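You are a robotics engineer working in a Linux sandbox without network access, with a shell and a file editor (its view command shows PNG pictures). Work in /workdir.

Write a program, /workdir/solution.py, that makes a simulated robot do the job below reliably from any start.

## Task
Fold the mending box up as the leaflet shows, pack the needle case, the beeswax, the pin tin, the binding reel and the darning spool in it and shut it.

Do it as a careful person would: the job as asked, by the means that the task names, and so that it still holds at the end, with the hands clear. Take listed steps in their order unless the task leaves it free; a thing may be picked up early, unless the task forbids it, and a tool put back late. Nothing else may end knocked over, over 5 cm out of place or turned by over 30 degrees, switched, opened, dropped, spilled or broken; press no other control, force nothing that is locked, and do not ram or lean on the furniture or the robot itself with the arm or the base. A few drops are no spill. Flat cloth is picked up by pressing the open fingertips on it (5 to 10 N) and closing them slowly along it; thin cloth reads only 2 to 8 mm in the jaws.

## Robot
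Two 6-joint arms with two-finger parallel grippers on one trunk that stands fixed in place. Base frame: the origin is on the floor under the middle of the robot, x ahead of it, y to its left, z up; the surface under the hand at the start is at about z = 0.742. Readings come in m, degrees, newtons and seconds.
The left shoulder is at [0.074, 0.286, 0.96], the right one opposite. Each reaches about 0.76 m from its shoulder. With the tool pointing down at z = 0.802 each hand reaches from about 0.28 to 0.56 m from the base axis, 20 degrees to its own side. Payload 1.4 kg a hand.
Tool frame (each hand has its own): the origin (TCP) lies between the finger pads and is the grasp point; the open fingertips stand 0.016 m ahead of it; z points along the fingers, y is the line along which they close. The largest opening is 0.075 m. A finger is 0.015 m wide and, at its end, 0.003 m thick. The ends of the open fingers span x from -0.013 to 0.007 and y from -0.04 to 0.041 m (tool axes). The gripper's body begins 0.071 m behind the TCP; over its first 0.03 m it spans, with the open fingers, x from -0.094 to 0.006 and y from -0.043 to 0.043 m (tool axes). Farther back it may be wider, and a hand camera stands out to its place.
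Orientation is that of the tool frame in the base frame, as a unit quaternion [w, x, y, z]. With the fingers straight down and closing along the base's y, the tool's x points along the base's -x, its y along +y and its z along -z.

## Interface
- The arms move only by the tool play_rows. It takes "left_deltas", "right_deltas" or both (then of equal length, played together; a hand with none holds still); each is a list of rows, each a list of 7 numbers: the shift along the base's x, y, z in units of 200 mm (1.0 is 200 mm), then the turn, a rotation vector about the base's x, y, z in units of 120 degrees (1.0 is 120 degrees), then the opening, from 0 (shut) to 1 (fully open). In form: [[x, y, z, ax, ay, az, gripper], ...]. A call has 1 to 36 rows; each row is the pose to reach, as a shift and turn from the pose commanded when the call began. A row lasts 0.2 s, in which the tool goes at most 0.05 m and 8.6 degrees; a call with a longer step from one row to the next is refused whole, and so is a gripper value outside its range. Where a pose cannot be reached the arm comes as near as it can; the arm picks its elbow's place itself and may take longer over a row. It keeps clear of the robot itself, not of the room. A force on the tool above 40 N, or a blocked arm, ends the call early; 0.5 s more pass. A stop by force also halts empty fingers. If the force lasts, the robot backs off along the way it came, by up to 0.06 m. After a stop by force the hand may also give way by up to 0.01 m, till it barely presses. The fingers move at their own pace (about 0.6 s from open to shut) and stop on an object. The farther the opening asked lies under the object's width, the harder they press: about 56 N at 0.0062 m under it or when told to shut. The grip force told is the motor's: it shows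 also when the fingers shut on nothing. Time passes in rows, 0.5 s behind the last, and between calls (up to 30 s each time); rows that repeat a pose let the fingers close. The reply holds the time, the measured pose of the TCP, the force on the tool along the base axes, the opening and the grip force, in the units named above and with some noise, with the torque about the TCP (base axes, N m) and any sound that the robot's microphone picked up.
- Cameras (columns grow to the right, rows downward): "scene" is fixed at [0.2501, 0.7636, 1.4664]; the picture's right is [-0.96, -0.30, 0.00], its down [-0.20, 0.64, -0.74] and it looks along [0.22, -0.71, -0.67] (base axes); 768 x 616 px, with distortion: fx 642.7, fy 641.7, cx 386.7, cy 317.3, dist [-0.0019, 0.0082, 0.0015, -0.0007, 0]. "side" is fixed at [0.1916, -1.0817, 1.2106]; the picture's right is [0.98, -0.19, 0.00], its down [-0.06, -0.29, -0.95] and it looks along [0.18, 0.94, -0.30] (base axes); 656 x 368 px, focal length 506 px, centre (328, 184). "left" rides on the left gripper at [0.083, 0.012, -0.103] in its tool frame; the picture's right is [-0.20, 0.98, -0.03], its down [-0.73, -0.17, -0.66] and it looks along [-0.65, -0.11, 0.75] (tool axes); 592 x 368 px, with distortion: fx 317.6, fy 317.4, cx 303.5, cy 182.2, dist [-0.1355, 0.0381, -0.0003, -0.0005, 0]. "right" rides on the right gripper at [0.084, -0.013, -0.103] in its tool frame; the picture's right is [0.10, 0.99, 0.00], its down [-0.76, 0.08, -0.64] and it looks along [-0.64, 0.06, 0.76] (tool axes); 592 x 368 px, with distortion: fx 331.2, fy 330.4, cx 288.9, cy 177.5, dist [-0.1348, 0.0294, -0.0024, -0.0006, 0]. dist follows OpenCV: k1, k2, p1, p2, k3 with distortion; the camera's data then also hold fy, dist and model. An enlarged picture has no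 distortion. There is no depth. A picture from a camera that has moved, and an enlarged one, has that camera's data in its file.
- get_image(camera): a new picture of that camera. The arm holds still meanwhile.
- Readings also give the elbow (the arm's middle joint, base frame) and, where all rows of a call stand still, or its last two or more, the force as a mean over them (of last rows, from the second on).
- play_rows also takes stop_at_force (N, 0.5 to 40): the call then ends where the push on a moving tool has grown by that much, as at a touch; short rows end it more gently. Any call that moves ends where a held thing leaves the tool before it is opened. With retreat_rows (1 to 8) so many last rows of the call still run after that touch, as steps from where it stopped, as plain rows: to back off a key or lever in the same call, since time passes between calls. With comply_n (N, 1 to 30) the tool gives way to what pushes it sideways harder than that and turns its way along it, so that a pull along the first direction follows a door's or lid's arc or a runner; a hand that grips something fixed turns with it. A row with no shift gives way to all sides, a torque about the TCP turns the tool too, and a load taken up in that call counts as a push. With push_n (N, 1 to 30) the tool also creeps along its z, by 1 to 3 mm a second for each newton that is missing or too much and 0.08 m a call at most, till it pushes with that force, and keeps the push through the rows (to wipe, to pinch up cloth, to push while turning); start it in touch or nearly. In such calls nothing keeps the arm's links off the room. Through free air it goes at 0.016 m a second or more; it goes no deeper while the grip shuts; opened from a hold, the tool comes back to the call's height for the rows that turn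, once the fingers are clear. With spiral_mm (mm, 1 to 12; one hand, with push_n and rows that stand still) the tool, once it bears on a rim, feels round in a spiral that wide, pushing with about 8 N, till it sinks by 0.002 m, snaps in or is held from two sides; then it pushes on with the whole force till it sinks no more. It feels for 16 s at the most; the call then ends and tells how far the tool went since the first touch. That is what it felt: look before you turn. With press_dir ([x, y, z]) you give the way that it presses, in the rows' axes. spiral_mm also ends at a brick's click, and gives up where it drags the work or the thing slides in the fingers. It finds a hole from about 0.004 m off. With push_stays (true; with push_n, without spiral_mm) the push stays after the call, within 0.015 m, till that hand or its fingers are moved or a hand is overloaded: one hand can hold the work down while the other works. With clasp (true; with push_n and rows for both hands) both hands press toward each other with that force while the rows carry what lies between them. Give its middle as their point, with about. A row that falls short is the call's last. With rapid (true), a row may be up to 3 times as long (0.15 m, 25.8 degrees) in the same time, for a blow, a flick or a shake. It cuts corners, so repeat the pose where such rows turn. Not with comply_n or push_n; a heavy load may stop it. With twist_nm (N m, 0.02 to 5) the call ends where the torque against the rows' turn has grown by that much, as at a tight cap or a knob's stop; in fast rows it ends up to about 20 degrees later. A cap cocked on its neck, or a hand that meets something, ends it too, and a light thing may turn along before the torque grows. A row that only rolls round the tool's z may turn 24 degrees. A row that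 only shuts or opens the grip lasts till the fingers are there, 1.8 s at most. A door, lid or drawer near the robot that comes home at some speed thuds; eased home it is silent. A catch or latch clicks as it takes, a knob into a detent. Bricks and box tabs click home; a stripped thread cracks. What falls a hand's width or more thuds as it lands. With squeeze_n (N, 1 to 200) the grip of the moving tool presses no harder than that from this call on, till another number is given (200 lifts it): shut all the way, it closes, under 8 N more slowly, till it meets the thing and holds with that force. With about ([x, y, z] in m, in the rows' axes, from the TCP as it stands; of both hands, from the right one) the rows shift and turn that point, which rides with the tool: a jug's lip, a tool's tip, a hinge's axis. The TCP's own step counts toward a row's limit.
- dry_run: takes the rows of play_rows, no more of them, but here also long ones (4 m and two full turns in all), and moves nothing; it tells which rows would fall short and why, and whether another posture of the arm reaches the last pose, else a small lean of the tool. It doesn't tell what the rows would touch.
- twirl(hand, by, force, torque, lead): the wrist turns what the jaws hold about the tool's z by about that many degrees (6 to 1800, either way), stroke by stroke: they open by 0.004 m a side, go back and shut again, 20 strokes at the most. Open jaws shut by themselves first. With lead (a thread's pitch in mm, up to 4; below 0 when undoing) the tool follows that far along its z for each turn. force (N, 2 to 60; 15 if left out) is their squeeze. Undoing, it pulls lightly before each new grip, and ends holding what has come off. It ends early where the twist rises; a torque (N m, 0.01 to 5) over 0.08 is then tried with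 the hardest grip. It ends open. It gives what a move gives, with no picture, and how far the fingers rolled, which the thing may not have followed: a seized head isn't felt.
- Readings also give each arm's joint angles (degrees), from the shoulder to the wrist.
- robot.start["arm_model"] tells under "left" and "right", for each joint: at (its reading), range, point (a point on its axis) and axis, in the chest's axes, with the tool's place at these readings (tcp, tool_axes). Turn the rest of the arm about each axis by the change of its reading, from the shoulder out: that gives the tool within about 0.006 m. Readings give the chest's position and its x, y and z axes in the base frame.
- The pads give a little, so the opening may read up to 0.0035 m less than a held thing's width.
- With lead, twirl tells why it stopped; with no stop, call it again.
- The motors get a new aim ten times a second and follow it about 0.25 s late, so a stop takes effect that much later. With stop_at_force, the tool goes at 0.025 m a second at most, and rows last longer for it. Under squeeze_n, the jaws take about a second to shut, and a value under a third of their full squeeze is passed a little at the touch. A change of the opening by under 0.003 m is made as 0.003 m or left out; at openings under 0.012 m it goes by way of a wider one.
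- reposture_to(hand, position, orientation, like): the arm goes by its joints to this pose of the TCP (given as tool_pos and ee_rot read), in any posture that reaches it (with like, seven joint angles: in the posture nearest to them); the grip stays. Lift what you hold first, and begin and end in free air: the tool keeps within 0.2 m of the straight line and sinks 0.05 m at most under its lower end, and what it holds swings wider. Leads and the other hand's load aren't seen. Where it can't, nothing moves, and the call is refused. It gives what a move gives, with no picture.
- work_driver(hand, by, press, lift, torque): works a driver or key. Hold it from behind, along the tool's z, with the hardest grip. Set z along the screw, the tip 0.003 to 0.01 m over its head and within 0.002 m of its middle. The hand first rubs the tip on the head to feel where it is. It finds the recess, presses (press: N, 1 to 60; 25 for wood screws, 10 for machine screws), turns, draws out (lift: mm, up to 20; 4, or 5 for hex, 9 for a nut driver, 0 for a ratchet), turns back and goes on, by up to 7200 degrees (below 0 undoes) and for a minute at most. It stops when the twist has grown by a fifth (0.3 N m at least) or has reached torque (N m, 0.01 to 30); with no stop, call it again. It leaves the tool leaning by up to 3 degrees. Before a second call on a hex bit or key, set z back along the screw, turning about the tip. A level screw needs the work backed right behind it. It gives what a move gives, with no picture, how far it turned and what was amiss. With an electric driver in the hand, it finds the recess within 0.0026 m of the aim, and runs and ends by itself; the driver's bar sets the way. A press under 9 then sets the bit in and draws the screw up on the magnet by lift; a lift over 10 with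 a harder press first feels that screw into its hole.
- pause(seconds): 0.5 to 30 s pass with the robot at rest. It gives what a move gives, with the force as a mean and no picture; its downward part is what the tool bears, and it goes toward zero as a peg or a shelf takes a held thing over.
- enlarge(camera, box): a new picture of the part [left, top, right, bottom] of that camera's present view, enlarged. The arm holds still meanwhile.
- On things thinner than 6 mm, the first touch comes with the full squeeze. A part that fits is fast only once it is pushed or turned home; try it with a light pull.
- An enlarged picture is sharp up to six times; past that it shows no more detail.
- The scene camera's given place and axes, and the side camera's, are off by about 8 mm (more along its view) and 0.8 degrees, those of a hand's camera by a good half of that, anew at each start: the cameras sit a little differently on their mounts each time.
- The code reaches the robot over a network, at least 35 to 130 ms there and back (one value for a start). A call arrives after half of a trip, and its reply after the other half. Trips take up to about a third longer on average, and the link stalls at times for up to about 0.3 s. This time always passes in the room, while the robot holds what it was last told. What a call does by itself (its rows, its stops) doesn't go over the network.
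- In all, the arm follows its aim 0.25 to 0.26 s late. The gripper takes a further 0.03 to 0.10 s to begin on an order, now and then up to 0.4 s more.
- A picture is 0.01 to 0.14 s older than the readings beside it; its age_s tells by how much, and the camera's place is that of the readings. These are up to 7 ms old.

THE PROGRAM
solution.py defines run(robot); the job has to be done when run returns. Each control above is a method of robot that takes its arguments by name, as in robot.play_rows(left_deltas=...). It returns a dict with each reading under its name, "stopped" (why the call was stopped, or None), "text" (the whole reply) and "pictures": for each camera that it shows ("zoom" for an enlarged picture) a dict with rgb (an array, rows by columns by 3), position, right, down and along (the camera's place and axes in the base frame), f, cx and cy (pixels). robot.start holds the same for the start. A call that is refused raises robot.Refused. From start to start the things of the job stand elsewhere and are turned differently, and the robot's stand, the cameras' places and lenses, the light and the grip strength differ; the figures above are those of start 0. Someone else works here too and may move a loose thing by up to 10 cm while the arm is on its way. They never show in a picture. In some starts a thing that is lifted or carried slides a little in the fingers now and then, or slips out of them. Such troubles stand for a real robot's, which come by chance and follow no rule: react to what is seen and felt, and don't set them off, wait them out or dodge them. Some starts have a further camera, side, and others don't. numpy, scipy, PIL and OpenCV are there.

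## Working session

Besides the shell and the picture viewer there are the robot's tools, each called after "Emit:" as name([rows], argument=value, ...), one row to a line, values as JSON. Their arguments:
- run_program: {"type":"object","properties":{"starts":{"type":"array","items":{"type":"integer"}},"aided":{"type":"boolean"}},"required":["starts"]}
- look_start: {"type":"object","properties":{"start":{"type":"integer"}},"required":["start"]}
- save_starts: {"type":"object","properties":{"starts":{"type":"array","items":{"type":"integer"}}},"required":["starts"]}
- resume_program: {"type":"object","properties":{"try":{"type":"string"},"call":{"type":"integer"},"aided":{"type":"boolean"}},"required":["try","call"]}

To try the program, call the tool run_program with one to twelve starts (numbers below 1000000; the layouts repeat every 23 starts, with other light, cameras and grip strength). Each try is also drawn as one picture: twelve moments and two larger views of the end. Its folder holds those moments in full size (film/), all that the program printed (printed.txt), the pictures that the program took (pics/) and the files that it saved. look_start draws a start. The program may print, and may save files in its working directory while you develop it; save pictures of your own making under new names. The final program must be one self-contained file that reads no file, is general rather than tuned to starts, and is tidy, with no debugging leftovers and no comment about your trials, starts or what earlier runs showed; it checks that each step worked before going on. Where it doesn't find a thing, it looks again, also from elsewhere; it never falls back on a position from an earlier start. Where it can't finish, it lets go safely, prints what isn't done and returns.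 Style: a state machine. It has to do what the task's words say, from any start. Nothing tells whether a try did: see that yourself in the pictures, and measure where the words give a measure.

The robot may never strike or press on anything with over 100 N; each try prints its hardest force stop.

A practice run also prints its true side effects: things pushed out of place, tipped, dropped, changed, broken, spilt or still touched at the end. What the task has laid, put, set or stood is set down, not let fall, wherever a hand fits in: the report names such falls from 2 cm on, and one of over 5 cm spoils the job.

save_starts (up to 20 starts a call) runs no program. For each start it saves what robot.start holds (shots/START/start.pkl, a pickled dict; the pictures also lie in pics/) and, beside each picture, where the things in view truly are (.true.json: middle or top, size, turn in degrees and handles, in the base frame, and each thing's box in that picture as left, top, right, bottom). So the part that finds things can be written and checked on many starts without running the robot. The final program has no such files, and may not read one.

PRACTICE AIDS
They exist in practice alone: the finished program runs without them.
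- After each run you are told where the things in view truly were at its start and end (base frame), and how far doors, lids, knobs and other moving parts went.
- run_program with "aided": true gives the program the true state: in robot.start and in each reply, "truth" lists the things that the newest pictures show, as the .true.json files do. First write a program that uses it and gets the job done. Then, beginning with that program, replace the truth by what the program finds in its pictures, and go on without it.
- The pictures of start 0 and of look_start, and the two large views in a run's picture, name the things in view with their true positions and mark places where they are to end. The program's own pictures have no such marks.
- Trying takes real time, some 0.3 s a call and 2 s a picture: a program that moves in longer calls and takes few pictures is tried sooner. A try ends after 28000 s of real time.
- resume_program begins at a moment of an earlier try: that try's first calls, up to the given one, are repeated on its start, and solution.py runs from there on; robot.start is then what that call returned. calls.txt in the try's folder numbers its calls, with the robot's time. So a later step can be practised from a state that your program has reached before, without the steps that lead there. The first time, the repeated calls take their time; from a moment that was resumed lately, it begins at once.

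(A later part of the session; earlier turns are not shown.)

```bash
cd /workdir && cat src/hands.py
```

```text
# ---------------------------------------------------------------------------------------------
# Carrying out the steps
# ---------------------------------------------------------------------------------------------

# worked: the creases that it bends. dwell: seconds to hold the bend. pin: the other hand's force, and where it may press.
Step = namedtuple('Step', 'script options worked dwell pin', defaults=((), 0, None))
FLIPS = (1, -1)
WIDTHS = dict(grip=(1, 13), press=(1, 28), nip=(24, 43))
FLOOR = list(itertools.product((-60, 0, 60), (-45, 0, 45)))
SLOTS = [(0, 2), (-46, -27), (46, -27), (-46, 31), (46, 31)]
SPARE_SLOTS = [(0, -27), (0, 31), (-46, 2), (46, 2)]


def carry_step(panels, route, twists=(0,), **more):
    return Step(carrying, choices(panel=panels, along=(-40, 0, 40), twist=twists, skew=(-45, -20, 0, 20, 45),
                                  flip=FLIPS, route=[route]), **more)


class Hands(Planner):
    def __init__(self, robot):
        super().__init__(robot)
        self.worked = ()

    def way(self, plan):
        return plan.step.script(self.box, **plan.option)[0]

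    def arrange(self, team_at):
        """The plans that `team_at` gives, after sliding the carton to where it gives good ones if need be."""
        for moves in range(7):
            team = team_at(np.eye(4), -1, 9)
            if worth(team) > (0.3 if moves == 0 else 0.15 - 0.15 * moves):
                return team
            plan = self.slide_plan(team_at, True) or not self.box.locked and self.slide_plan(team_at, False)
            if not plan:
                break
            self.perform(plan)
        if plan:
            raise Stuck('the box does not get to where the hands can work on it')
        if not team:
            raise Cramped('there is no room for the hands')
        return team

    def slide_plan(self, team_at, turning):
        """A plan for sliding the carton as far toward a better place as one hold allows, or None. It takes a grip to turn it."""
        def steps(route):
            if turning:
                return carry_step(walls, route), Step(towing, choices(ear=ears, tilt=(0, -20, 20), flip=FLIPS, route=[route]))
            return Step(dragging, choices(spot=FLOOR[::2], tilt=(10, 35), bearing=range(0, 360, 90),
                                          roll=range(0, 360, 90), route=[route])),

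        box = self.box
        walls = [side for side in SIDES if box[side] > 30] + ['front'] * box.locked
        ears = [ear for ear in EARS if 18 < box[ear] < 50 and box[PANELS[ear]['parent']] < 6]
        route = self.better_place(team_at, turning) if walls or ears or not turning else []
        for least, length in itertools.product((0.3, -0.3), range(len(route), 0, -1)):
            for step in steps(route[:length]):
                plan = self.plan(Repertoire(box, step), least=least)
                if plan:
                    return plan

    def work(self, steps):
        """Do whichever of these steps comes easiest."""
        def team_at(*terms):
            if self.box not in stocks:
                stocks[self.box] = [Repertoire(self.box, step) for step in steps]
            return best_team([self.plan(stock, *terms)] for stock in stocks[self.box])

        stocks = {}
        plan, = self.arrange(team_at)
        self.perform(plan)
        return plan

    def approach(self, plan):
        """Bring the hand to its first station, and give its way for the carton as it is seen from there."""
        log('==', plan.step.script.__name__, plan.arm.side, *['%s=%s' % kv for kv in plan.option.items() if kv[0] not in ('route', 'item', 'others')], plan.merit)  #D
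        first = self.way(plan)[0]
        self.travel(plan.arm, plan.arm.reach(first.T), first.gap)
        self.glance(plan.arm)
        return self.way(plan)

    def go(self, arm, way, *phases, speed=0.06, **options):
        self.follow({arm: [(s.T, s.gap, s.push) for s in way if s.phase in phases]}, speed, **options)

    def bear(self, arm, stations):
        """Push through the stations, with as much force as it takes to keep up with them."""
        extra = 0
        for s in stations:
            usual, way = np.linalg.norm(s.push), unit(s.push)
            for _ in range(4):
                force = usual + np.clip(extra, -usual, 5)
                self.move(arm, shifted(s.T, GIVE * force * way), gap=s.gap, push=force * way, speed=0.04)
                lag = apply(arm.aim, TIP) - arm.tip
                extra = force - usual + 230 * lag @ way
                if lag @ way < 3 * MM or force == usual + 5:
                    break
            trace(self, arm, s)  #D
            if lag @ way > 3 * MM and np.linalg.norm(lag) > 0.018:
                raise Stuck('the card is jammed')

    def lock(self, arm, stations):
        """Work the pinched double wall shut over the floor, then drag it down until its tabs click. The other hand holds against it."""
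        def strain(s):
            counter = pinning - 0.3 * s.push * (1, 1, 0)
            self.follow({arm: [(shifted(s.T, GIVE * s.push), s.gap, s.push)], other: [(other.aim, 0.0, counter)]})
            self.take(self.robot.pause(seconds=0.8))

        other = self.other(arm)
        pinning = other.push
        for down in (2, -10, 12, -10, 12, 0):
            strain(stations[0]._replace(gap=0.0, push=self.box.along(0, -15, -down)))
            if arm.width < 0.011:
                break
        if not 0.006 < arm.width < 0.011:
            raise Stuck('the double wall does not close')
        for s in stations:
            if self.clicks < 2:
                strain(s)
                trace(self, arm, s)  #D
        strain(stations[0]._replace(push=np.zeros(3)))

    def perform(self, plan):
        """Carry out a plan for one hand, and see what has come of it."""
        arm, other, step = plan.arm, self.other(plan.arm), plan.step
        if not step.pin:
            self.park(other, clear_of=[plan.swept])
        else:
            self.park(arm, clear_of=[other.balls(other.reach(plan.pin), 0.0)])
            self.travel(other, other.reach(shifted(plan.pin, 0.04 * UP)), 0.0)
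            self.move(other, shifted(plan.pin, 0.004 * UP), speed=0.05)
            self.move(other, push=-step.pin[0] * UP)
        way, self.worked = self.approach(plan), step.worked
        try:
            for phase in dict.fromkeys(s.phase for s in way[1:]):
                part = [s for s in way if s.phase == phase]
                if phase in ('bend', 'raise', 'roll') and part[0].push.any():
                    self.bear(arm, part)
                elif phase == 'nip':
                    self.move(arm, gap=0.0, squeeze_n=6)
                    self.take(self.robot.pause(seconds=1))
                elif phase == 'tow':
                    self.move(arm, *[s.T for s in part], speed=0.06)
                elif phase == 'lock':
                    self.lock(arm, part)
                else:
                    self.go(arm, way, phase, speed=0.03 if phase in ('meet', 'grip', 'press') else 0.06,
                            squeeze_n=6 if step.script is towing and phase != 'leave' else 200)
                    if phase in ('grip', 'bend', 'lift', 'press'): trace(self, arm, part[-1])  #D
                if phase == 'near':
                    self.settle(arm)
                if phase == 'drag':
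                    unloaded = arm.bias
                    self.settle(arm, within=3 * MM, free={arm: np.eye(3)[:2]})
                    arm.bias = unloaded
                if phase in WIDTHS and not WIDTHS[phase][0] < arm.width / MM < WIDTHS[phase][1]:
                    raise Stuck('the fingers missed the card')
                if phase in ('bend', 'carry') and step.dwell:
                    self.take(self.robot.pause(seconds=step.dwell))
        finally:
            reached = min(reversed(part), key=lambda s: np.dot(apart(s.T, arm.T), (1, 0.1))).box
            self.adopt(reached if step.script in (carrying, towing, dragging) else reached.placed(self.box.T))
        if step.pin:
            self.park(arm)
            self.move(other)
            self.move(other, shifted(other.aim, 0.04 * UP))
        self.survey(*step.worked)

    def let_go(self):
        """Put back whatever is held, and take both hands away from the work; one that pins the carton goes last."""
        if self.source and self.source[0].width > 0.012:
            arm, way = self.source
            self.travel(arm, arm.reach(way[0].T))
            self.move(arm, way[2].T)
        self.source = None
        for arm in sorted(self.arms, key=lambda arm: (arm.width < MM, -arm.push[2])):
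            if self.clearances(arm, arm.q[None], arm.width).min() < 0.03:
                play = 0.04 if 'inner' in self.worked else 0.016  # A wall that is half rolled follows the opening fingers.
                gap = min(arm.width + play, OPEN) if arm.width > MM else 0.0
                with suppress(Stuck):
                    self.play({arm: [(arm.q, gap, np.zeros(3))]}, 0.05, squeeze_n=200)
                ways = [np.clip(arm.reach(shifted(backed(arm.T, back), (ahead, 0, up))), arm.low, arm.high)
                        for back, ahead, up in ((0.055, 0, 0), (0.035, 0, 0.025), (0, 0, 0.055), (0, 0.03, 0.055))]
                room = [np.minimum(self.clearances(arm, np.linspace(arm.q, q, 8), gap), 0.01).sum() for q in ways]
                self.play({arm: [(ways[np.argmax(room)], gap, np.zeros(3))]}, 0.07)
            self.park(arm)

    def transfer(self, name, looks=3):
        """Take an item from wherever it is and set it down in the carton. Where the hand finds it elsewhere, it plans again."""
        def team_at(*terms):
            if self.box not in stocks:
                stocks[self.box] = []
                for tilt, yaws in itertools.product((0, 15, -15, 30, -30, 42, -42),
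                                                    [range(0, 360, 15)] if item.round else [(0, 180), (90, 270)]):
                    pick = Repertoire(self.box, Step(picking, choices(item=[item], yaw=yaws, tilt=[tilt], play=(18, 10),
                                                                      others=[others()])))
                    picks = list(filter(None, (self.plan(pick, arms=[arm]) for arm in self.arms)))
                    options = choices(item=[item], yaw=yaws[:1], tilt=[tilt], slot=slots, turn=range(0, 360, 30), others=[others()])
                    stocks[self.box] += itertools.product(picks, [Repertoire(self.box, Step(stowing, options))] if picks else [])
            return best_team([pick, self.plan(stock, *terms, arms=[pick.arm])] for pick, stock in stocks[self.box] if pick.merit > terms[1])

        def others():
            return [other for other in self.items.values() if other.name != name]

        item, stocks, slots = self.items[name], {}, SLOTS + SPARE_SLOTS * (self.setbacks > 1)
        self.mind(but=name)
        pick, stow = self.arrange(team_at)
        arm, way = pick.arm, self.way(pick)
        log('== pack', name, arm.side, *['%s=%s' % kv for p in (pick, stow) for kv in p.option.items() if kv[0] not in ('item', 'others')], pick.merit, stow.merit)  #D
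        self.park(self.other(arm), clear_of=[pick.swept, stow.swept])
        self.travel(arm, arm.reach(way[0].T), way[0].gap)
        shot = self.hand_shot(arm)
        unseen = self.spot_items([name], [shot]) and self.spot_items([name], self.views_of(item.T[None, :3, 3], 0.11))
        self.mind(but=name)
        seen = self.items[name]
        turn = wrap(2 * (heading(seen.T) - heading(item.T))) / 2
        elsewhere = apart(seen.T, item.T)[0] > 0.012 or abs(turn) > 15 * DEG and not item.round
        if elsewhere and looks > 1:
            return self.transfer(name, looks - 1)
        if elsewhere or unseen and shot.covers(item.balls[:, :3], shot.T).mean() > 0.9:
            raise Stuck('the %s has been moved' % name)
        seen = seen.placed(pose(rot(UP * turn * (not item.round)) @ item.T[:3, :3], (*seen.T[:2, 3], item.T[2, 3])))
        way = picking(self.box, **{**pick.option, 'item': seen})[0]
        self.go(arm, way, 'near')
        self.settle(arm)
        self.go(arm, way, 'meet', speed=0.04)
        self.settle(arm, within=1.5 * MM)
        self.move(arm, gap=0.0, squeeze_n=14)
        self.take(self.robot.pause(seconds=1))
        log('  grip', arm.width / MM, seen.size / MM)  #D
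        if arm.width < 0.012:
            raise Stuck('the fingers missed the %s' % name)
        self.source = arm, way
        self.go(arm, way, 'lift')
        self.travel(arm, arm.reach(self.way(stow)[0].T), margin=0.02)
        self.glance()
        over, near, down, _ = self.way(stow)
        self.move(arm, over.T, near.T, speed=0.06)
        self.settle(arm)
        self.move(arm, shifted(down.T, -3 * MM * UP), speed=0.03)
        if arm.width < 0.012:
            raise Stuck('the %s has slipped out' % name)
        self.source = None
        self.move(arm, gap=arm.width + 9 * MM, speed=0.01)
        self.items[name] = item.placed(self.box.T @ pose(rot(UP * stow.option['turn'] * DEG), vec(*stow.option['slot'], 1.5) * MM))
        self.move(arm, over.T, speed=0.06, squeeze_n=200)
        self.mind()

    def lower_lid(self, push, hold):
        """One hand steadies the tray while the other brings the lid over until its wings are between the walls."""
        self.park(push.arm, clear_of=[hold.swept])
        steady = self.approach(hold)
        self.go(hold.arm, steady, 'near')
        self.settle(hold.arm)
        self.go(hold.arm, steady, 'meet', 'hold', speed=0.03)
        way = self.approach(push)
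        self.go(push.arm, way, 'near')
        self.settle(push.arm)
        self.bear(push.arm, [s for s in way if s.phase == 'raise'])
        self.bear(push.arm, [s for s in way if s.phase == 'lower'])
        self.go(hold.arm, steady, 'leave', speed=0.03)
        self.box = self.box.bent(back=90, lid=58)

    def tuck_flap(self, push, tuck):
        """The second hand takes over the lid, and tucks the flap in while the first stands behind the carton."""
        one, two = push.arm, tuck.arm
        result = find_carton(self.box, self.views_of(self.box.outline(), 0.02) + [self.hand_shot(two)], 0.016, 6, ['lid'])
        check_box(self, result, [], self.box, 'lowered', [])  #D
        if share(result.found)[0] > 50 and share(result.found)[1] > 0.5:
            self.adopt(self.box.placed(result.box.T))
        two.bias = np.zeros(3)
        way, behind = self.approach(tuck), self.way(push)
        self.go(two, way, 'near')
        self.settle(two)
        self.go(two, way, 'hold', speed=0.03)
        self.go(one, behind, 'round')
        self.settle(one)
        brace, = (s.T for s in behind if s.phase == 'brace')
        self.move(one, brace, speed=0.03)
        back, unloaded = self.box.along(0, 1), (one.bias, two.bias)
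        for s in way:
            if s.phase == 'free':
                one.bias, two.bias = unloaded
            if s.phase in ('tuck', 'free', 'shut', 'press'):
                counter = -back * max(s.push @ back, 0)
                self.follow({two: [(shifted(s.T, GIVE * s.push), s.gap, s.push)],
                             one: [(shifted(brace, GIVE * counter), 0.0, counter)]}, 0.03)
                if s.phase == 'tuck':
                    self.settle(one, two, within=1.5 * MM, free={one: [back], two: [back, UP]})
                trace(self, two, s)  #D
        self.take(self.robot.pause(seconds=8))
        self.go(one, behind, 'leave')
        self.go(two, way, 'ease', 'leave')
        self.box = self.box.bent(back=88, lid=93, flap=86)
```

```bash
cd /workdir && cat src/watch.py
```

```text
# ---------------------------------------------------------------------------------------------
# Looking: calibration on the flat blank, then keeping track of the carton and the items
# ---------------------------------------------------------------------------------------------


class Watcher(Bench):
    def all_balls(self):
        return np.vstack([arm.balls(arm.q, arm.width) for arm in self.arms])

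    def hand_shot(self, arm):
        pic = self.robot.get_image(camera=arm.side)['pictures'][arm.side]
        return Shot(pic, arm.camera(arm.q), self.all_balls(), (0.25 * DEG, MM), self.white.get(arm.side))

    def fixed_shot(self, camera, points=None):
        """A fixed camera's picture, enlarged round the points if there are any."""
        view = self.fixed[camera]
        if points is None:
            pic = self.robot.get_image(camera=camera)['pictures'][camera]
        else:
            U, size = np.nan_to_num(view.project(points)), vec(view.w, view.h)
            half = size * np.clip(((np.ptp(U, axis=0) + 30) / size).max(), 0.2, 0.95) / 2
            middle = np.clip((U.max(0) + U.min(0)) / 2, half, size - half)
            pic = self.robot.enlarge(camera=camera, box=[int(v) for v in (*(middle - half), *(middle + half))])['pictures']['zoom']
        return Shot(pic, view.T, self.all_balls(), (0.05 * DEG, MM), self.white.get(camera))

    def register(self, camera):
        """Find a fixed camera's true pose from the flat blank. Tells whether it sees enough of it."""
        for points in (None, self.box.outline()):
            shot = self.fixed_shot(camera, points)
            shot.slack = np.repeat((0.8 * DEG, 20 * MM), 3)
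            if points is None:
                shot.T = shot.swing_onto(self.box, 3)
            _, (self.fixed[camera].T,), found, _ = fit(self.box, [shot])
        count, part = share(found)
        log('register', camera, count, part)  #D
        if count > 100 and part > 0.7:
            self.white[camera] = shot.card_colour(self.box)
        return camera in self.white

    def find_blank(self):
        """Find the flat blank, and with it the table's height and the fixed cameras' true poses."""
        for _ in PARKING:
            self.park(*self.arms)
            for camera in sorted(self.fixed):
                shot = self.fixed_shot(camera)
                shot.slack = np.repeat((0.8 * DEG, 8 * MM), 3)
                box, _, found, _ = fit(search_blank(shot, self.table), [shot], place=(0, 0, 0.1, 0.03, 0.03, 0.008), radii=(8, 6, 4, 3, 2))
                count, part = share(found)
                log('blank', camera, count, part)  #D
                if count > 120 and part > 0.7:
                    self.box, self.table = box, box.T[2, 3] - THICK / 2
                    self.fixed = {name: view for name, view in self.fixed.items() if self.register(name)}
                    return
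            for arm in self.arms:
                arm.parking.append(arm.parking.pop(0))
        raise Stuck('the flat box is nowhere to be seen')

    def refind_blank(self):
        """Follow the flat blank with a fixed camera; returns how far it has moved."""
        before = self.box
        shot = self.fixed_shot(min(self.fixed), before.outline())
        box, _, found, _ = fit(before, [shot], place=(0, 0, 0.1, 0.03, 0.03, 0), radii=(14, 8, 5, 3, 2))
        if share(found)[1] < 0.8:
            shot = self.fixed_shot(min(self.fixed))
            box, _, found, _ = fit(search_blank(shot, before.T[2, 3]), [shot], place=(0, 0, 0.1, 0.03, 0.03, 0))
        if share(found)[0] < 60 or share(found)[1] < 0.65:
            return None
        self.box = box
        return np.linalg.norm(box.outline() - before.outline(), axis=1).max()

    def telling_postures(self, arm, count):
        """Postures whose pictures of the blank together tell most about the arm's errors."""
        lens, nudges, offers = Shot(self.lenses[arm.side]), np.diag(ERROR_SPREAD) * 0.01, []
        lens.dark[:] = 0
        back = inv(self.box.T)
        tries = self.random.uniform(vec(-35, 0, 40, -15, 50, -110), vec(85, 80, 140, 82, 130, 110), (60000, 6)) * DEG
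        others = self.other(arm).balls(self.other(arm).goal, OPEN)
        for q, T in zip(tries, arm.chain(tries)[0]):
            x, y, z = apply(back, T[:3, 3])
            short = np.linalg.norm((T[:3, 3] - arm.base)[:2]) - np.linalg.norm((self.box.T[:3, 3] - arm.base)[:2])
            if not 0.075 < z < 0.2 or T[2, 2] > -0.6 or math.hypot(x, y) > 0.27 or short > 0.09:
                continue
            lens.balls = arm.balls(q, OPEN)
            index, flat, U, n, _ = lens.edges(self.box, arm.camera(q))
            if len(U) < 130 or min(self.room(arm, lens.balls), ball_gap(lens.balls, others)) < 0.03:
                continue
            P, tip = self.box.carry(index, flat), apply(arm.true_chain(q)[0], TIP)
            J = np.nan_to_num([((lens.project(P, arm.camera(q, arm.errors + d)) - U) * n).sum(1) * 100 for d in nudges])
            K = np.array([apply(arm.true_chain(q, arm.errors + d)[0], TIP) - tip for d in nudges])
            offers.append((q, J @ J.T / 30, K @ K.T))
            if len(offers) == 120:
                break
        if len(offers) < count:
            raise Stuck('the %s camera gets no good view of the box' % arm.side)
        known, weight, chosen = np.eye(len(nudges)), sum(o[2] for o in offers), []
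        for _ in range(count):
            q, gain, _ = offers.pop(int(np.argmin([np.trace(np.linalg.solve(known + o[1], weight)) for o in offers])))
            known = known + gain
            chosen.append(q)
        return sorted(chosen, key=lambda q: q[5])

    def sight(self, arm, q):
        """Go to a posture and find the blank's edges in the hand camera's picture."""
        self.travel(arm, q, OPEN)
        shot = self.hand_shot(arm)
        shot.slack = np.repeat((3 * DEG, 15 * MM), 3)
        shot.T = shot.swing_onto(self.box, 8)
        found, = fit(self.box, [shot], radii=(12, 8, 5, 3, 2)).found
        count, part = share([found])
        if count > 60 and part > 0.75:
            return arm.q.copy(), shot, self.box, {key: value[found['good']][::2] for key, value in found.items()}

    def calibrate(self, arm):
        """Find the errors of an arm's readings and of its camera's mount, with the blank as the target. Gives the shots."""
        def misses(x, sightings):
            return [shot.misses(box, arm.camera(q, ERROR_USUAL + x * ERROR_SPREAD), found) for q, shot, box, found in sightings]

        def solve(sightings):
            x = least_squares(lambda x: np.r_[np.concatenate(misses(x, sightings)) / 3, x], np.zeros(len(ERROR_USUAL))).x
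            return x, np.array([np.sqrt((r ** 2).mean()) for r in misses(x, sightings)])

        sightings = []
        for count in (11, 8, 8):
            for q in self.telling_postures(arm, count):
                seen = self.sight(arm, q)
                if seen is None or solve(sightings + [seen])[1].max() > 1.5:
                    self.refind_blank()
                    seen = self.sight(arm, q)
                if seen:
                    x, rms = solve(sightings + [seen])
                    if rms.max() < 2:
                        sightings.append(seen)
                        arm.errors = ERROR_USUAL + x * ERROR_SPREAD
            self.park(arm)
            if (self.refind_blank() or 0) > 2 * MM:
                sightings, arm.errors = [], ERROR_USUAL.copy()
            if len(sightings) >= 9:
                log('cal', arm.side, len(sightings), rms, arm.errors[:8] / DEG, arm.errors[8:11] / MM, arm.errors[11:14] / DEG, arm.errors[14:17] / MM)  #D
                self.white[arm.side] = np.median([shot.card_colour(box) for _, shot, box, _ in sightings], 0)
                for q, shot, box, _ in sightings:
                    shot.T, shot.white = arm.camera(q), shot.card_colour(box)
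                return [shot for _, shot, _, _ in sightings]
        raise Stuck('the %s arm could not be calibrated' % arm.side)

    def view_from(self, point, distance, bearing=None):
        """A list with a hand camera's shot of the point, or an empty one where neither hand can see it."""
        for arm in sorted(self.arms,
                          key=lambda arm: np.linalg.norm(arm.base - point - (0 if bearing is None else 0.2 * level_axes(bearing)[0]))):
            self.park(self.other(arm))
            q = self.vantage(arm, point, distance, bearing)
            if q is not None:
                self.travel(arm, q, OPEN)
                return [self.hand_shot(arm)]
        return []

    def views_of(self, points, margin):
        around = points[:, None] + margin * np.vstack([np.eye(3), -np.eye(3)[:2]])
        return [self.fixed_shot(camera, around.reshape(-1, 3)) for camera in self.fixed]

    def map_ground(self, shots):
        self.ground = Ground(self.box, shots)
        self.spot_items(KINDS, shots)
        self.ground.mark_board(self.items.values())

    def level(self, point):
        """The height of whatever an item at this point would stand on; None where there can be none."""
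        if self.contains(point):
            return self.table + THICK
        if lookup(self.ground.hull, point) > 0 and min(np.linalg.norm((point - arm.base)[:2]) for arm in self.arms) < 0.75:
            return self.table + BOARD * (lookup(self.ground.taken, point) < 0.008)

    def spot_items(self, names, shots, tips=()):
        """Look for these items in the shots, lying as before or tipped by `tips`; returns the names of those that are not there."""
        missing = []
        for name in names:
            known = [self.items[name]] if name in self.items else self.items.values()
            near = np.mean([item.T[:3, 3] for item in known], 0) if known else None
            item = find_item(name, shots, self.table, self.level, near, [self.items[name].tipped if name in self.items else 0, *tips])
            item = check_item(self, name, item, shots)  #D
            if item:
                self.items[name] = item
            else:
                missing.append(name)
        self.mind()
        return missing

    def seek_items(self, names):
        """Look for these items, on any face, from one place after another; returns the names of those that stay unseen."""
        self.park(*self.arms)
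        last = np.array([item.T[:3, 3] for name, item in self.items.items() if name in names or len(self.items) < len(KINDS)]
                        or [vec(0.45, 0, self.table)])
        names = self.spot_items(names, self.views_of(last, 0.11), TIPS)
        for point, distance, bearing in ((None, 0.22, None), (None, 0.3, math.pi), (self.box.at(0, 0), 0.28, None),
                                         (vec(0.4, 0, self.table), 0.4, None)):
            for name in list(names)[:None if point is None else 1]:
                if name in names:
                    there = self.items[name].T[:3, 3] if name in self.items else last.mean(0)
                    names = self.spot_items(names, self.view_from(there if point is None else point, distance, bearing), TIPS)
        for x, y in itertools.product((0.3, 0.5), (0.1, -0.15, 0.35)):
            if names:
                self.park(*self.arms)
                names = self.spot_items(names, self.views_of(vec(x, y, self.table)[None], 0.15), TIPS)
        return names

    def survey(self, *worked):
        """Find the carton with the arms out of the way, looking from more sides while it or a crease just worked is in doubt."""
        self.park(*self.arms)
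        guess, extra = self.box, []
        shots = self.views_of(guess.outline(), 0.04)
        for bearing, reach, turn in ((None, 0.14, 40), (-2.0, 0.14, 40), (2.0, 0.2, 180), (math.pi, 0, 0), (None, 0, 0)):
            result = find_carton(guess, shots + extra, 0.032, 12, worked)
            if share(result.found)[1] < 0.7 and reach:
                wide = self.views_of(guess.outline(), reach) + extra
                moved = search_place(guess, wide, reach, turn)
                if (np.dot(apart(moved.T, result.box.T), (1, 0.1)) > 0.01
                        and credit(moved, wide).sum() > credit(guess.placed(result.box.T), wide).sum()):
                    guess, shots = moved, self.views_of(moved.outline(), 0.04)
                    result = find_carton(guess, shots + extra, 0.012, 4, worked)
            count, part = share(result.found)
            unsure = [name for name in result.box.loose if in_doubt(result, shots + extra, name, name in worked)]
            check_box(self, result, shots + extra, guess, worked, unsure)  #D
            if count > 120 and part > 0.7 and result.doubt['floor'] < 1.5 and not unsure or len(extra) == 4:
                break
            extra += self.view_from(result.box.outline()[EDGE_OF == NAMES.index(unsure[0])].mean(0) if unsure
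                                    else result.box.at(0, 40), 0.28, bearing)
        if count < 80 or part < 0.5:
            raise Stuck('the box is not to be made out')
        self.adopt(result.box)
        mend_box(self)  #D

    def glance(self, *arms):
        """Make sure, with the hands at the work, that the carton has stayed where it was."""
        shots = self.views_of(self.box.outline(), 0.02) + [self.hand_shot(arm) for arm in arms]
        result = fit(self.box, shots, (0, 0, 0.02, 0.003, 0.003, 0), dict.fromkeys(NAMES[1:], 0.5), (6, 4, 3, 2))
        count, part = share(result.found)
        check_box(self, result, shots, self.box, 'glance', [])  #D
        if count > 50 and part > 0.55:
            self.adopt(result.box)
        elif sum(len(f['good']) for f in result.found) > 100 and part < 0.45:
            raise Stuck('the box has been moved')
```

```bash
cd /workdir && sed -n 175,362p src/ways.py
```

```text
        state = box.placed(place)
        R = aimed(-UP, flip * state.along(0, 1)) @ rot(vec(0, tilt * DEG, 0))
        spot = state.at(hand_of(ear) * 114, -95 if ear.startswith('ear') else 93, height + 7 * abs(R[2, 0]))
        return Station(phase, tip_at(R, spot), gap, state, [ear, PANELS[ear]['parent'], 'front', 'back'])

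    way = [at('over', box.T, 55, 0.052), at('near', box.T, 28, 0.052), at('meet', box.T, 4, 0.052), at('nip', box.T, 4, 0.038)]
    way += [at('tow', place, 5, 0.038) for place in route]
    return way + [at('open', route[-1], 5, 0.05), at('leave', route[-1], 55, 0.05)], abs(tilt) / 100


def dragging(box, spot, tilt, bearing, roll, route):
    """Press the shut fingertips on the floor and slide the carton through the poses of a route that does not turn it."""
    def at(phase, place, height, push=np.zeros(3)):
        state = box.placed(place)
        return Station(phase, tip_at(R, state.at(*spot, height + 6 * abs(R[2, 0]))), 0.0, state, ['floor'], push)

    R = leaning(box, tilt, bearing, roll)
    way = [at('over', box.T, 50), at('near', box.T, 10), at('meet', box.T, 0), at('meet', box.T, 0, -6 * UP)]
    way += [at('drag', place, 0, 4 * unit((place - before)[:3, 3]) - 6 * UP) for before, place in zip([box.T] + route, route)]
    return way + [at('leave', route[-1], height) for height in (2, 50)], tilt / 200


def seating(box, x, force, skew, roll):
    """Press on top of the double wall, over a tab."""
    def at(phase, height, push=0):
        return Station(phase, tip_at(R, box.at(x, -71, 45 + height - push * GIVE / MM)), 0.0, box, NAMES, -push * UP)

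    R = leaning(box, skew, 90, roll)
    way = [at('over', 35), at('near', 10), at('meet', 0), at('meet', 0, force), at('meet', -1, force), at('leave', 0), at('leave', 35)]
    return way, abs(skew) / 100 + 0.3 * abs(math.cos(roll * DEG))


def rolling(box, x, skew, flip, tilt):
    """One finger pushes the inner wall up and over, both press the double wall shut, and the first drags its tabs down into the floor."""
    def posture(curl):
        R = (box.T[:3, :3] @ rot(vec(np.interp(curl, (90, 155), (tilt, 0)) * DEG, 0, 0))
             @ rot(vec(0, skew * DEG, 0)) @ aimed(-UP, (flip, 0, 0)))
        return R, np.sign(R[:, 1] @ box.along(0, 1))

    def at(phase, front, top, inner, force):
        state, curl = box.bent(front=front, top=top, inner=inner), top + inner
        (R, finger), gap = posture(curl), np.interp(front, (30, 70), (0.012, 0.046))
        if curl > 90:
            gap = min(gap, apply(inv(box.T), state.at(x, -156.4, -1.5, 'inner'))[1] + 0.0785 + 0.004 * (curl < 170))
        push = state.along(0, 0, force, 'inner')
        push[:2] *= np.interp(curl, (90, 140), (1, 0))
        return Station(phase, bearing_on(R, gap, [finger], state, 'inner', (x, -168.4), 0.012), gap, state, touch, push)

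    def raising(phase, front, force):
        """A wall that has been rolled before stays curled; then the outer finger raises it."""
        if curled < 70:
            return at(phase, front, box['top'] + 3 * force, box['inner'] + 2.5 * force, force)
        (R, finger), state = posture(0), box.bent(front=front)
        return Station(phase, bearing_on(R, 0.06, [-finger], state, 'front', (x, -119.8), 0.009), 0.06, state, touch,
                       state.along(0, 0, 2.5 * force, 'front'))

    touch, curled = ['front', 'top', 'inner'], box['top'] + box['inner']
    first = raising('near', box['front'], 0)
    way = [first._replace(phase='over', T=shifted(first.T, box.along(0, -0.03, 0.03))),
           first._replace(T=shifted(first.T, box.along(0, -0.012)))]
    way += [raising('raise', front, 2) for front in np.linspace(box['front'], 90, 4)]
    way += [at('roll', 91, top, 13, 5) for top in (15, 30, 45, 60, 75, 90) if top + 13 > curled]
    way += [at('roll', 90, 92, inner, 6) for inner in (25, 38, 50, 62, 74)]
    last = at('press', 90, 90, 90, 0)._replace(gap=0.0, touch=touch + ['floor'])
    way += [last] + [last._replace(phase='lock', gap=0.015, push=box.along(0, -13, -force)) for force in (4, 10, 15)]
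    return way + releasing(last, 0.07), abs(skew) / 120 + abs(x) / 200 + abs(tilt - 30) / 100


def edge_fold(box, panel, along, skew, flip, twist, sink, angle):
    """Take a wing or the flap by its faces and bend it to this angle, while the lid sinks by `sink` degrees."""
    m = hand_of(panel)
    spot, inward = ((along, 279.5), (0, -1)) if panel == 'flap' else ((m * 103, 205 + along / 2), (-m, 0))

    def held(phase, bend, low):
        state = rocked(box.bent(**{panel: bend}), 'back', low)
        return Station(phase, gripping(state, panel, spot, inward, skew, flip), 0.0, state, [panel])

    way = straddling(box, panel, held('bend', box[panel] + twist, 0).T, spot, 0.034, 0.035)[0]
    way += [held('bend', *both) for both in np.linspace((box[panel] + twist, 0), (angle, sink), 6)]
    way += [held('ease', *both) for both in np.linspace((angle, sink), (resting(angle) + 5, 0), 4)[1:]]
    return way + releasing(way[-1], 0.045), abs(skew) / 250 + sink / 250 + twist / 300


def spanning(box, upper, lower, skew, flip):
    """Tool pose and opening that put one fingertip on each of two points, which lie one behind the other."""
    x, y = -flip * box.along(1, 0), flip * unit(upper - lower)
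    R = rot(flip * y * skew * DEG) @ np.column_stack([x, y, np.cross(x, y)])
    return pose(R, (upper + lower) / 2 - R @ (TIP - vec(0.006, 0, 0) * np.sign(skew) * flip)), np.linalg.norm(upper - lower)


def steadying(box, depth, skew, flip):
    """Hold the tray down and back while the lid comes over: one fingertip on top of the front wall, one before it."""
    T, gap = spanning(box, box.at(0, -71.5, 44.5), box.at(0, -78, 44.5 - depth), skew, flip)
    touch, after = ['front', 'top', 'inner', 'earL', 'earR'], box.bent(back=90, lid=58)

    def at(phase, y, z, state=box, push=(0, 0)):
        return Station(phase, shifted(T, box.along(0, y, z) * MM), gap, state, touch, box.along(0, *push))

    return [at('over', -35, 25), at('near', -14, 4), at('meet', 0, 4), at('meet', 0, 0, box, (0, -5)), at('hold', 0, 0, after, (6, -18)),
            at('leave', 0, 0, after), at('leave', -20, 12, after)], abs(skew) / 120 + abs(depth - 10) / 20


def lid_push(box, x, tilt, bearing, roll):
    """Shut fingertips bring the lid up and over, and then stand behind the back wall."""
    R = leaning(box, tilt, bearing, roll)

    def at(phase, back, lid, depth):
        state = box.bent(back=back, lid=lid)
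        T = bearing_on(R, 0, (1, -1), state, 'lid', (x, 263.2), depth * MM)
        return Station(phase, T, 0.0, state, ['lid', 'flap'], state.along(0, 0, 220 / (143 - depth), 'lid'))

    first = at('near', box['back'], box['lid'], 20)._replace(push=np.zeros(3))
    clear = shifted(first.T, box.along(0, 0.018))
    way = [first._replace(phase='over', T=shifted(clear, box.along(0, 0.025, 0.03))), first._replace(T=clear)]
    way += [at('raise', *stage, 20) for stage in ((48, 8), (60, 15), (72, 20), (80, 28)) if sum(stage) > box['back'] + box['lid']]
    way += [at('lower', *stage) for stage in ((85, 32, 55), (90, 34, 85), (90, 42, 88), (90, 50, 90), (90, 58, 90))]
    state = box.bent(back=90, lid=62)
    T = shifted(bearing_on(R, 0, (1, -1), state, 'back', (x, 119.7), 0.01), box.along(0, -0.002))
    behind, touch = shifted(T, box.along(0, 0.015)), ['lid', 'back', 'rearL', 'rearR']
    way += [Station('round', P, 0.0, state, touch)
            for P in (shifted(way[-1].T, box.along(0, 0.012, 0.012)), shifted(behind, 0.035 * UP), behind)]
    state = state.bent(lid=90, flap=90)
    return way + [Station('brace', T, 0.0, state, touch, box.along(0, -1)), Station('leave', behind, 0.0, state, touch),
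                  Station('leave', backed(behind, 0.05), 0.0, state)], abs(x) / 150 + abs(bearing - 180) / 300


def tucking(box, x, skew, flip):
    """One fingertip holds the lid down, the other bends the flap in and leads it behind the front wall."""
    def at(phase, lid, flap, upper, lower, force):
        state = box.bent(back=90, lid=lid, flap=flap)
        T, gap = spanning(box, state.at(x, 119.7 + upper, -1.5, 'lid'), state.at(x, 119.7 + lower[0], lower[1], 'lid'), skew, flip)
        return Station(phase, T, gap, state, ['lid', 'flap', 'top', 'inner', 'front', 'earL', 'earR'], state.along(0, *force, 'lid'))

    def bending(phase, lid, flap, clear=0):
        lower = 143.5 + (24 * math.cos(flap * DEG) + 1.5) / math.sin(flap * DEG) + clear
        return at(phase, lid, flap, min(lower - 36, 131), (lower, 24), (-max(0, flap - box['flap']) ** 0.5 / 2, 1.3))

    first = bending('hold', 62, box['flap'], 4)
    above = first._replace(box=first.box.bent(lid=58), push=np.zeros(3))
    way = [above._replace(phase='over', T=shifted(first.T, 0.055 * UP)),
           above._replace(phase='near', T=shifted(first.T, 0.028 * UP)), first]
    way += [bending('tuck', *stage) for stage in ((63, 70), (65, 90), (68, 103), (72, 111), (78.5, 111)) if stage[1] > box['flap']]
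    way += [at('free', 79, 97, 100, lower, (0, 2)) for lower in ((145, 17), (152, 8), (152, -4))]
    way += [at('shut', 90, 90, 100, (151, -4), (0, 4)), at('press', 90, 90, 100, (151, -4), (0, 12))]
    eased = way[-1]._replace(phase='ease', push=np.zeros(3))
    return way + [eased, eased._replace(phase='leave', T=shifted(eased.T, 0.05 * UP))], abs(x) / 150 + abs(skew) / 150


def round_item(box, item, yaw, tilt, gap):
    """Stations that come down to an item from above the walls."""
    R = item.T[:3, :3] @ aimed(-UP, level_axes(yaw * DEG)[0]) @ rot(vec(0, tilt * DEG, 0))
    T = tip_at(R, item.T[:3, 3] + UP * item.size[2] / 2 + 2 * MM * R[:, 0])
    T = backed(T, (blade(T, 0)[:, 2].min() - item.T[2, 3] - 4.5 * MM) / R[2, 2])
    return [Station('over', shifted(T, UP * (box.T[2, 3] + 0.064 - item.T[2, 3])), gap, box),
            Station('near', shifted(T, UP * item.size[2]), gap, box), Station('meet', T, gap, box, ['floor'])]


def crowding(balls, others):
    """A cost that grows from 0 to 1 as the room between the balls and the other items shrinks from 10 mm to 1 mm."""
    return max([(0.01 - ball_gap(balls, other.balls)) / 0.009 for other in others] + [0])


def finger_balls(station):
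    P = blade(station.T, station.gap)[::5]
    return np.c_[P, 0 * P[:, 0]]


def picking(box, item, yaw, tilt, play, others):
    way = round_item(box, item, yaw, tilt, item.size[int(yaw % 180 == 0)] + play * MM)
    cost = (18 - play) / 30 + abs(tilt) / 300 + 0.15 * (yaw % 180 != 0 and not item.round)
    return way + [way[0]._replace(phase='lift', gap=0.0)], cost + crowding(finger_balls(way[-1]), others) / 2


def stowed(box, item):
    """Whether an item stands on the carton's floor, out of the way of the wings and the flap."""
    return (np.abs(apply(inv(box.T), item.balls[:, :3])[:, :2] - (0, 4 * MM)) < (0.08, 0.064)).all()


def stowing(box, item, yaw, tilt, slot, turn, others):
    item = item.placed(box.T @ pose(rot(UP * turn * DEG), vec(*slot, 1.5) * MM))
    way = round_item(box, item, yaw, tilt, item.size[int(yaw % 180 == 0)] + 8 * MM)
    cost = abs(tilt) / 300 + 0.1 * (turn % 180 != 0 and not item.round)
    return way + [way[0]._replace(phase='leave')], cost + crowding(np.vstack([item.balls, finger_balls(way[-1])]), others)


def resting(angle):
    """The angle that a crease springs back to after it was bent this far."""
    return np.interp(angle, (15, 47, 87, 108, 137, 170), (0, 19, 43, 55, 76, 111))
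```

```bash
cd /workdir && cat src/bench.py src/e.py; ls runs/060_start272 runs/063_start272 runs/061_start272; sed -n 955,1060p runs/060_start272/calls.txt | cut -c1-170
```

```text
# ---------------------------------------------------------------------------------------------
# The bench: what is known about the surroundings, and safe travel through them
# ---------------------------------------------------------------------------------------------

PARKING = [vec(swing, -28, 114, 70, 90, 0) * DEG for swing in (-45, -62, -25, -80, 0, 22)]


class Bench(Rig):
    def __init__(self, robot):
        super().__init__(robot)
        self.random = np.random.default_rng(1)
        self.fixed = {name: View(pic) for name, pic in robot.start['pictures'].items() if name in ('scene', 'side')}
        self.lenses = {arm.side: robot.start['pictures'][arm.side] for arm in self.arms}
        for arm in self.arms:
            arm.parking = sorted(PARKING, key=lambda q: self.hidden_by(arm.balls(q, OPEN)))
        self.table = 0.742
        self.box, self.ground = None, Ground()
        self.white, self.items = {}, {}
        self.mind()

    def contains(self, point):
        return (np.abs(apply(inv(self.box.T), point)[:2]) < vec(HALF_W, HALF_D) * MM).all()

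    def loose_items(self):
        return [item for item in self.items.values() if not self.contains(item.T[:3, 3])]

    def mind(self, but=None):
        """Keep clear of all items outside the carton but the named one."""
        self.things = np.vstack([vec(9, 9, 9, 0)] + [item.balls for item in self.loose_items() if item.name != but])

    def adopt(self, box):
        """Take this for the carton's state; what is in it goes along."""
        M = box.T @ inv(self.box.T)
        self.items.update({name: item.placed(M @ item.T) for name, item in self.items.items() if self.contains(item.T[:3, 3])})
        self.box = box

    def hidden_by(self, balls):
        """How much of the space in front of the robot the balls hide from the scene camera, in steps of 2 percent."""
        P = np.mgrid[0.2:0.65:0.03, -0.3:0.5:0.03, 0.75:0.86:0.1].reshape(3, -1).T
        return round(50 * behind(balls, P, self.fixed['scene'].T[:3, 3]).mean())

    def own_room(self, arm, B):
        """The least room between an arm's balls and the robot's trunk or its own shoulder. A pose that is only commanded needs it too."""
        shelf = box_distance(B[..., :3] - arm.errors[8:11], (-0.3, -0.5, 0), (0.16, 0.5, 0.865))
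        trunk = np.minimum(shelf, np.hypot(B[..., 0] + 0.02, B[..., 1]) - 0.06) - B[..., 3]
        hand, shoulder = B[..., LINKS:, :], B[..., :4, :] + vec(0, 0, -0.04, 0.012) * np.eye(4)[:, :1]
        own = np.linalg.norm(hand[..., None, :3] - shoulder[..., None, :, :3], axis=-1) - hand[..., 3:] - shoulder[..., None, :, 3]
        return np.minimum(trunk[..., 3:].min(-1), own.min((-1, -2)))

    def room(self, arm, B):
        """The same, with the things that stand about."""
        height = B[..., 2] - self.table
        about = np.minimum(np.maximum(lookup(self.ground.tall, B), height - TALL),
                           np.maximum(lookup(self.ground.board, B), height - BOARD) + 0.025) - B[..., 3]
        low = height - B[..., 3] < 0.08
        about[low] = np.minimum(about[low], ball_gap(B[low][:, None], self.things) + 0.014)
        return np.minimum(self.own_room(arm, B), about.min(-1))

    def clearances(self, arm, Q, gap):
        """For each posture, the arm's room from what stands about, from the other arm, the table and the carton."""
        other = self.other(arm)
        others = np.vstack([other.balls(q, other.gap) for q in (other.q, other.goal + other.lean(other.goal, other.push))])
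        B = np.concatenate([arm.balls(Q, gap), arm.balls(Q, arm.gap)[:, LINKS:LINKS + FINGERS]], 1)
        return np.stack([self.room(arm, B), ball_gap(B, others), (B[..., 2] - B[..., 3]).min(-1) - self.table,
                         panel_gaps(self.box.stack, B).min((1, 2)) if self.box else np.ones(len(Q))], 1)

    def travel(self, arm, q, gap=None, margin=0.025):
        """Take an arm to joint readings q, round everything in its way."""
        gap = arm.gap if gap is None else gap
        ends = np.array([arm.goal, q])
        least = np.minimum(self.clearances(arm, ends, gap) - 2 * MM, margin)

        def passable(a, b):
            P = np.linspace(a, b, int(np.abs(b - a) @ vec(0.55, 0.55, 0.4, 0.22, 0.2, 0.13) / 0.015) + 2)
            needed = np.minimum(margin, least + 0.06 * np.abs(P[:, None] - ends).max(2, keepdims=True)).min(1)
            return all((self.clearances(arm, P[k], gap) >= needed[k]).all() for k in (slice(1, None, 8), slice(None)))

        def raised(p, height, back=0):
            return np.clip(arm.reach(shifted(backed(arm.true_chain(p)[0], back), UP * height)), arm.low, arm.high)

        def routes():
            yield [q]
            for height in (0.04, 0.09, 0.15):
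                yield [raised(arm.goal, height), raised(q, height), q]
                ups = [raised(p, *self.random.uniform(-0.03, 0.12, 2)) for p in (arm.goal, q)]
                via = np.mean(ups, 0) + self.random.uniform() * (PARKING[0] - np.mean(ups, 0)) * (0, 1, 1, 0, 0, 0)
                via = np.clip(via + self.random.normal(size=6) * (5 + tries / 10) * DEG, arm.low, arm.high)
                yield [[via, q], [ups[0], via, ups[1], q], [via, ups[1], q], [ups[0], via, q]][tries % 4]

        route = next((route for route in routes() if all(passable(a, b) for a, b in zip([arm.goal] + route, route))), None)
        if route is None:
            raise Stuck('no free way for the %s arm' % arm.side)
        self.play({arm: [(p, gap, np.zeros(3)) for p in route]}, 0.22, 40)
        if np.greater(apart(arm.T, arm.aim), (0.008, 2 * DEG)).any():
            log('   astray', arm.side, np.divide(apart(arm.T, arm.aim), (MM, DEG)), arm.bias / MM)  #D
            self.take(self.robot.pause(seconds=0.5))
            arm.restart()
            self.play({arm: [(q, gap, np.zeros(3))]})

    def park(self, *arms, clear_of=()):
        """Stand the arms aside where they hide least, clear of each other and of these sets of balls."""
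        for arm in arms + arms[:-1]:
            other = self.other(arm)
            balls = np.vstack([other.balls(other.goal, other.gap), *clear_of])
            q = max(arm.parking, key=lambda q: min(ball_gap(arm.balls(q, OPEN), balls), 0.06))
            if np.abs(arm.goal - q).max() > DEG:
                self.travel(arm, q)

    def vantage(self, arm, point, distance, bearing=None):
        """A posture from which the hand's camera looks down on the point, if wished from this bearing; or None."""
        Q = self.random.uniform(vec(-30, -20, 35, -30, 40, -112), vec(85, 80, 140, 84, 140, 112), (40000, 6)) * DEG
        C = arm.camera(Q)
        toward = point - C[:, :3, 3]
        far = np.linalg.norm(toward, axis=1)
        toward /= far[:, None]
        wish = -UP if bearing is None else -unit(UP + 0.7 * level_axes(bearing)[0])
        cost = 3 * np.abs(np.log(far / distance)) + 2 * np.linalg.norm(toward - wish, axis=1) + 0.4 * np.abs(Q - arm.goal).max(1)
        centred = np.where((toward * C[:, :3, 2]).sum(1) > 0.97)[0]
        Q = Q[centred[np.argsort(cost[centred])[:150]]]
        Q = Q[self.clearances(arm, Q, OPEN).min(1) > 0.035] if len(Q) else Q
        return Q[0] if len(Q) else None

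def take_over(path, robot):
    b = load(path, Job, robot)
    r = b.robot.pause(seconds=0.5)
    for arm in b.arms:
        arm.read(r); arm.restart(); arm.gap = arm.width if arm.width > MM else 0.0
    for c in ('scene', 'side', 'left', 'right'):
        if c in b.fixed or c in ('left', 'right'): b.robot.get_image(camera=c)
    tell('now'); b.adopt(true_box(b))
    return b
def run(robot):
    b = take_over('/workdir/runs/061_start272/ck_shut_lid.pkl', robot)
    for arm in b.arms: log(arm.side, [local(b, apply(arm.T, TIP + vec(0, m * arm.width / 2, 0))) for m in (1, -1)])
    b.views_of(b.box.outline(), 0.02)
    b.robot.pause(seconds=7)
    b.move(b.right, shifted(b.right.T, b.box.along(0, 0.015)), backed(shifted(b.right.T, b.box.along(0, 0.015)), 0.05), speed=0.06)
    b.move(b.left, shifted(b.left.T, 0.05 * UP), speed=0.04)
    b.box = Carton(b.box.T, {**b.box.angles, 'back': 88, 'lid': 93, 'flap': 86, 'wingL': 88, 'wingR': 88})
    b.worked = ('back', 'lid', 'flap'); b.tries['shut the lid'] = 1
    save(b, 'left')
    try: b.survey('back', 'lid')
    except Stuck as e: log(e); b.upset = True
    tell('after', b.box.angles); save(b, 'sprung')
    b.run()
runs/060_start272:
calls.txt
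film
film.png
pics
printed.txt
solution.py

runs/061_start272:
calls.txt
ck_clear_hands.pkl
ck_fold_the.pkl
ck_fold_wings.pkl
ck_lock_front.pkl
ck_pack_items.pkl
ck_raise_back.pkl
ck_raise_front.pkl
ck_raise_side.pkl
ck_shut_lid.pkl
ck_square_side.pkl
ck_stuck879.pkl
film
film.png
ground.pkl
ground.png
item_0885.pkl
item_0887.pkl
item_0889.pkl
item_0939.pkl
log.txt
look_0130.pkl
look_0145.pkl
look_0152.pkl
look_0167.pkl
look_0171.pkl
look_0184.pkl
look_0188.pkl
look_0201.pkl
look_0205.pkl
look_0222.pkl
look_0226.pkl
look_0237.pkl
look_0241.pkl
look_0261.pkl
look_0265.pkl
look_0277.pkl
look_0281.pkl
look_0298.pkl
look_0305.pkl
look_0332.pkl
look_0336.pkl
look_0347.pkl
look_0354.pkl
look_0380.pkl
look_0384.pkl
look_0395.pkl
look_0402.pkl
look_0426.pkl
look_0430.pkl
look_0441.pkl
look_0448.pkl
look_0475.pkl
look_0479.pkl
look_0495.pkl
look_0499.pkl
look_0514.pkl
look_0518.pkl
look_0533.pkl
look_0537.pkl
look_0551.pkl
look_0558.pkl
look_0616.pkl
look_0620.pkl
look_0637.pkl
look_0641.pkl
look_0657.pkl
look_0661.pkl
look_0675.pkl
look_0679.pkl
look_0695.pkl
look_0699.pkl
look_0713.pkl
look_0717.pkl
look_0734.pkl
look_0738.pkl
look_0750.pkl
look_0754.pkl
look_0766.pkl
look_0770.pkl
look_0785.pkl
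look_0787.pkl
look_0805.pkl
look_0833.pkl
look_0860.pkl
look_0883.pkl
look_0902.pkl
look_0930.pkl
look_0944.pkl
look_0948.pkl
look_0961.pkl
look_0965.pkl
look_0973.pkl
look_0999.pkl
look_1003.pkl
look_1046.pkl
look_1048.pkl
pics
printed.txt
solution.py

runs/063_start272:
calls.txt
ck_left.pkl
ck_sprung.pkl
ck_stuck976.pkl
ck_stuck981.pkl
ck_stuck983.pkl
ck_stuck985.pkl
ck_stuck987.pkl
ck_stuck989.pkl
ck_stuck991.pkl
film
film.png
log.txt
look_0962.pkl
look_0966.pkl
look_0971.pkl
look_0974.pkl
look_0976.pkl
look_0981.pkl
look_0983.pkl
look_0985.pkl
look_0987.pkl
look_0989.pkl
look_0991.pkl
pics
printed.txt
solution.py
955 1642.9 s play_rows
956 1643.9 s play_rows
957 1644.7 s play_rows
958 1645.5 s play_rows
959 1646.5 s play_rows
960 1647.4 s play_rows
961 1648.6 s play_rows
962 1649.4 s play_rows
963 1650.3 s play_rows
964 1651.8 s play_rows
965 1653.4 s play_rows
966 1654.4 s play_rows
967 1656.0 s play_rows
968 1657.5 s play_rows
969 1666.1 s pause
970 1667.9 s play_rows
971 1670.6 s play_rows
972 1673.0 s play_rows
973 1678.3 s play_rows
974 1678.4 s enlarge
975 1678.5 s enlarge
976 1684.5 s play_rows
977 1685.6 s pause
978 1686.4 s play_rows
979 1686.5 s get_image
980 1691.9 s enlarge
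981 1692.1 s enlarge
982 1697.9 s play_rows
983 1703.1 s play_rows
984 1703.2 s get_image
985 1710.4 s enlarge
986 1710.5 s enlarge
987 1740.6 s enlarge
988 1740.8 s enlarge
989 1771.6 s play_rows
990 1773.3 s play_rows
991 1778.2 s play_rows
992 1778.3 s enlarge
993 1778.5 s enlarge
994 1789.2 s play_rows
995 1789.3 s get_image
996 1825.3 s play_rows
997 1825.5 s enlarge
998 1825.6 s enlarge
999 1855.7 s enlarge
1000 1855.9 s enlarge
1001 1886.0 s enlarge
1002 1886.2 s enlarge
```

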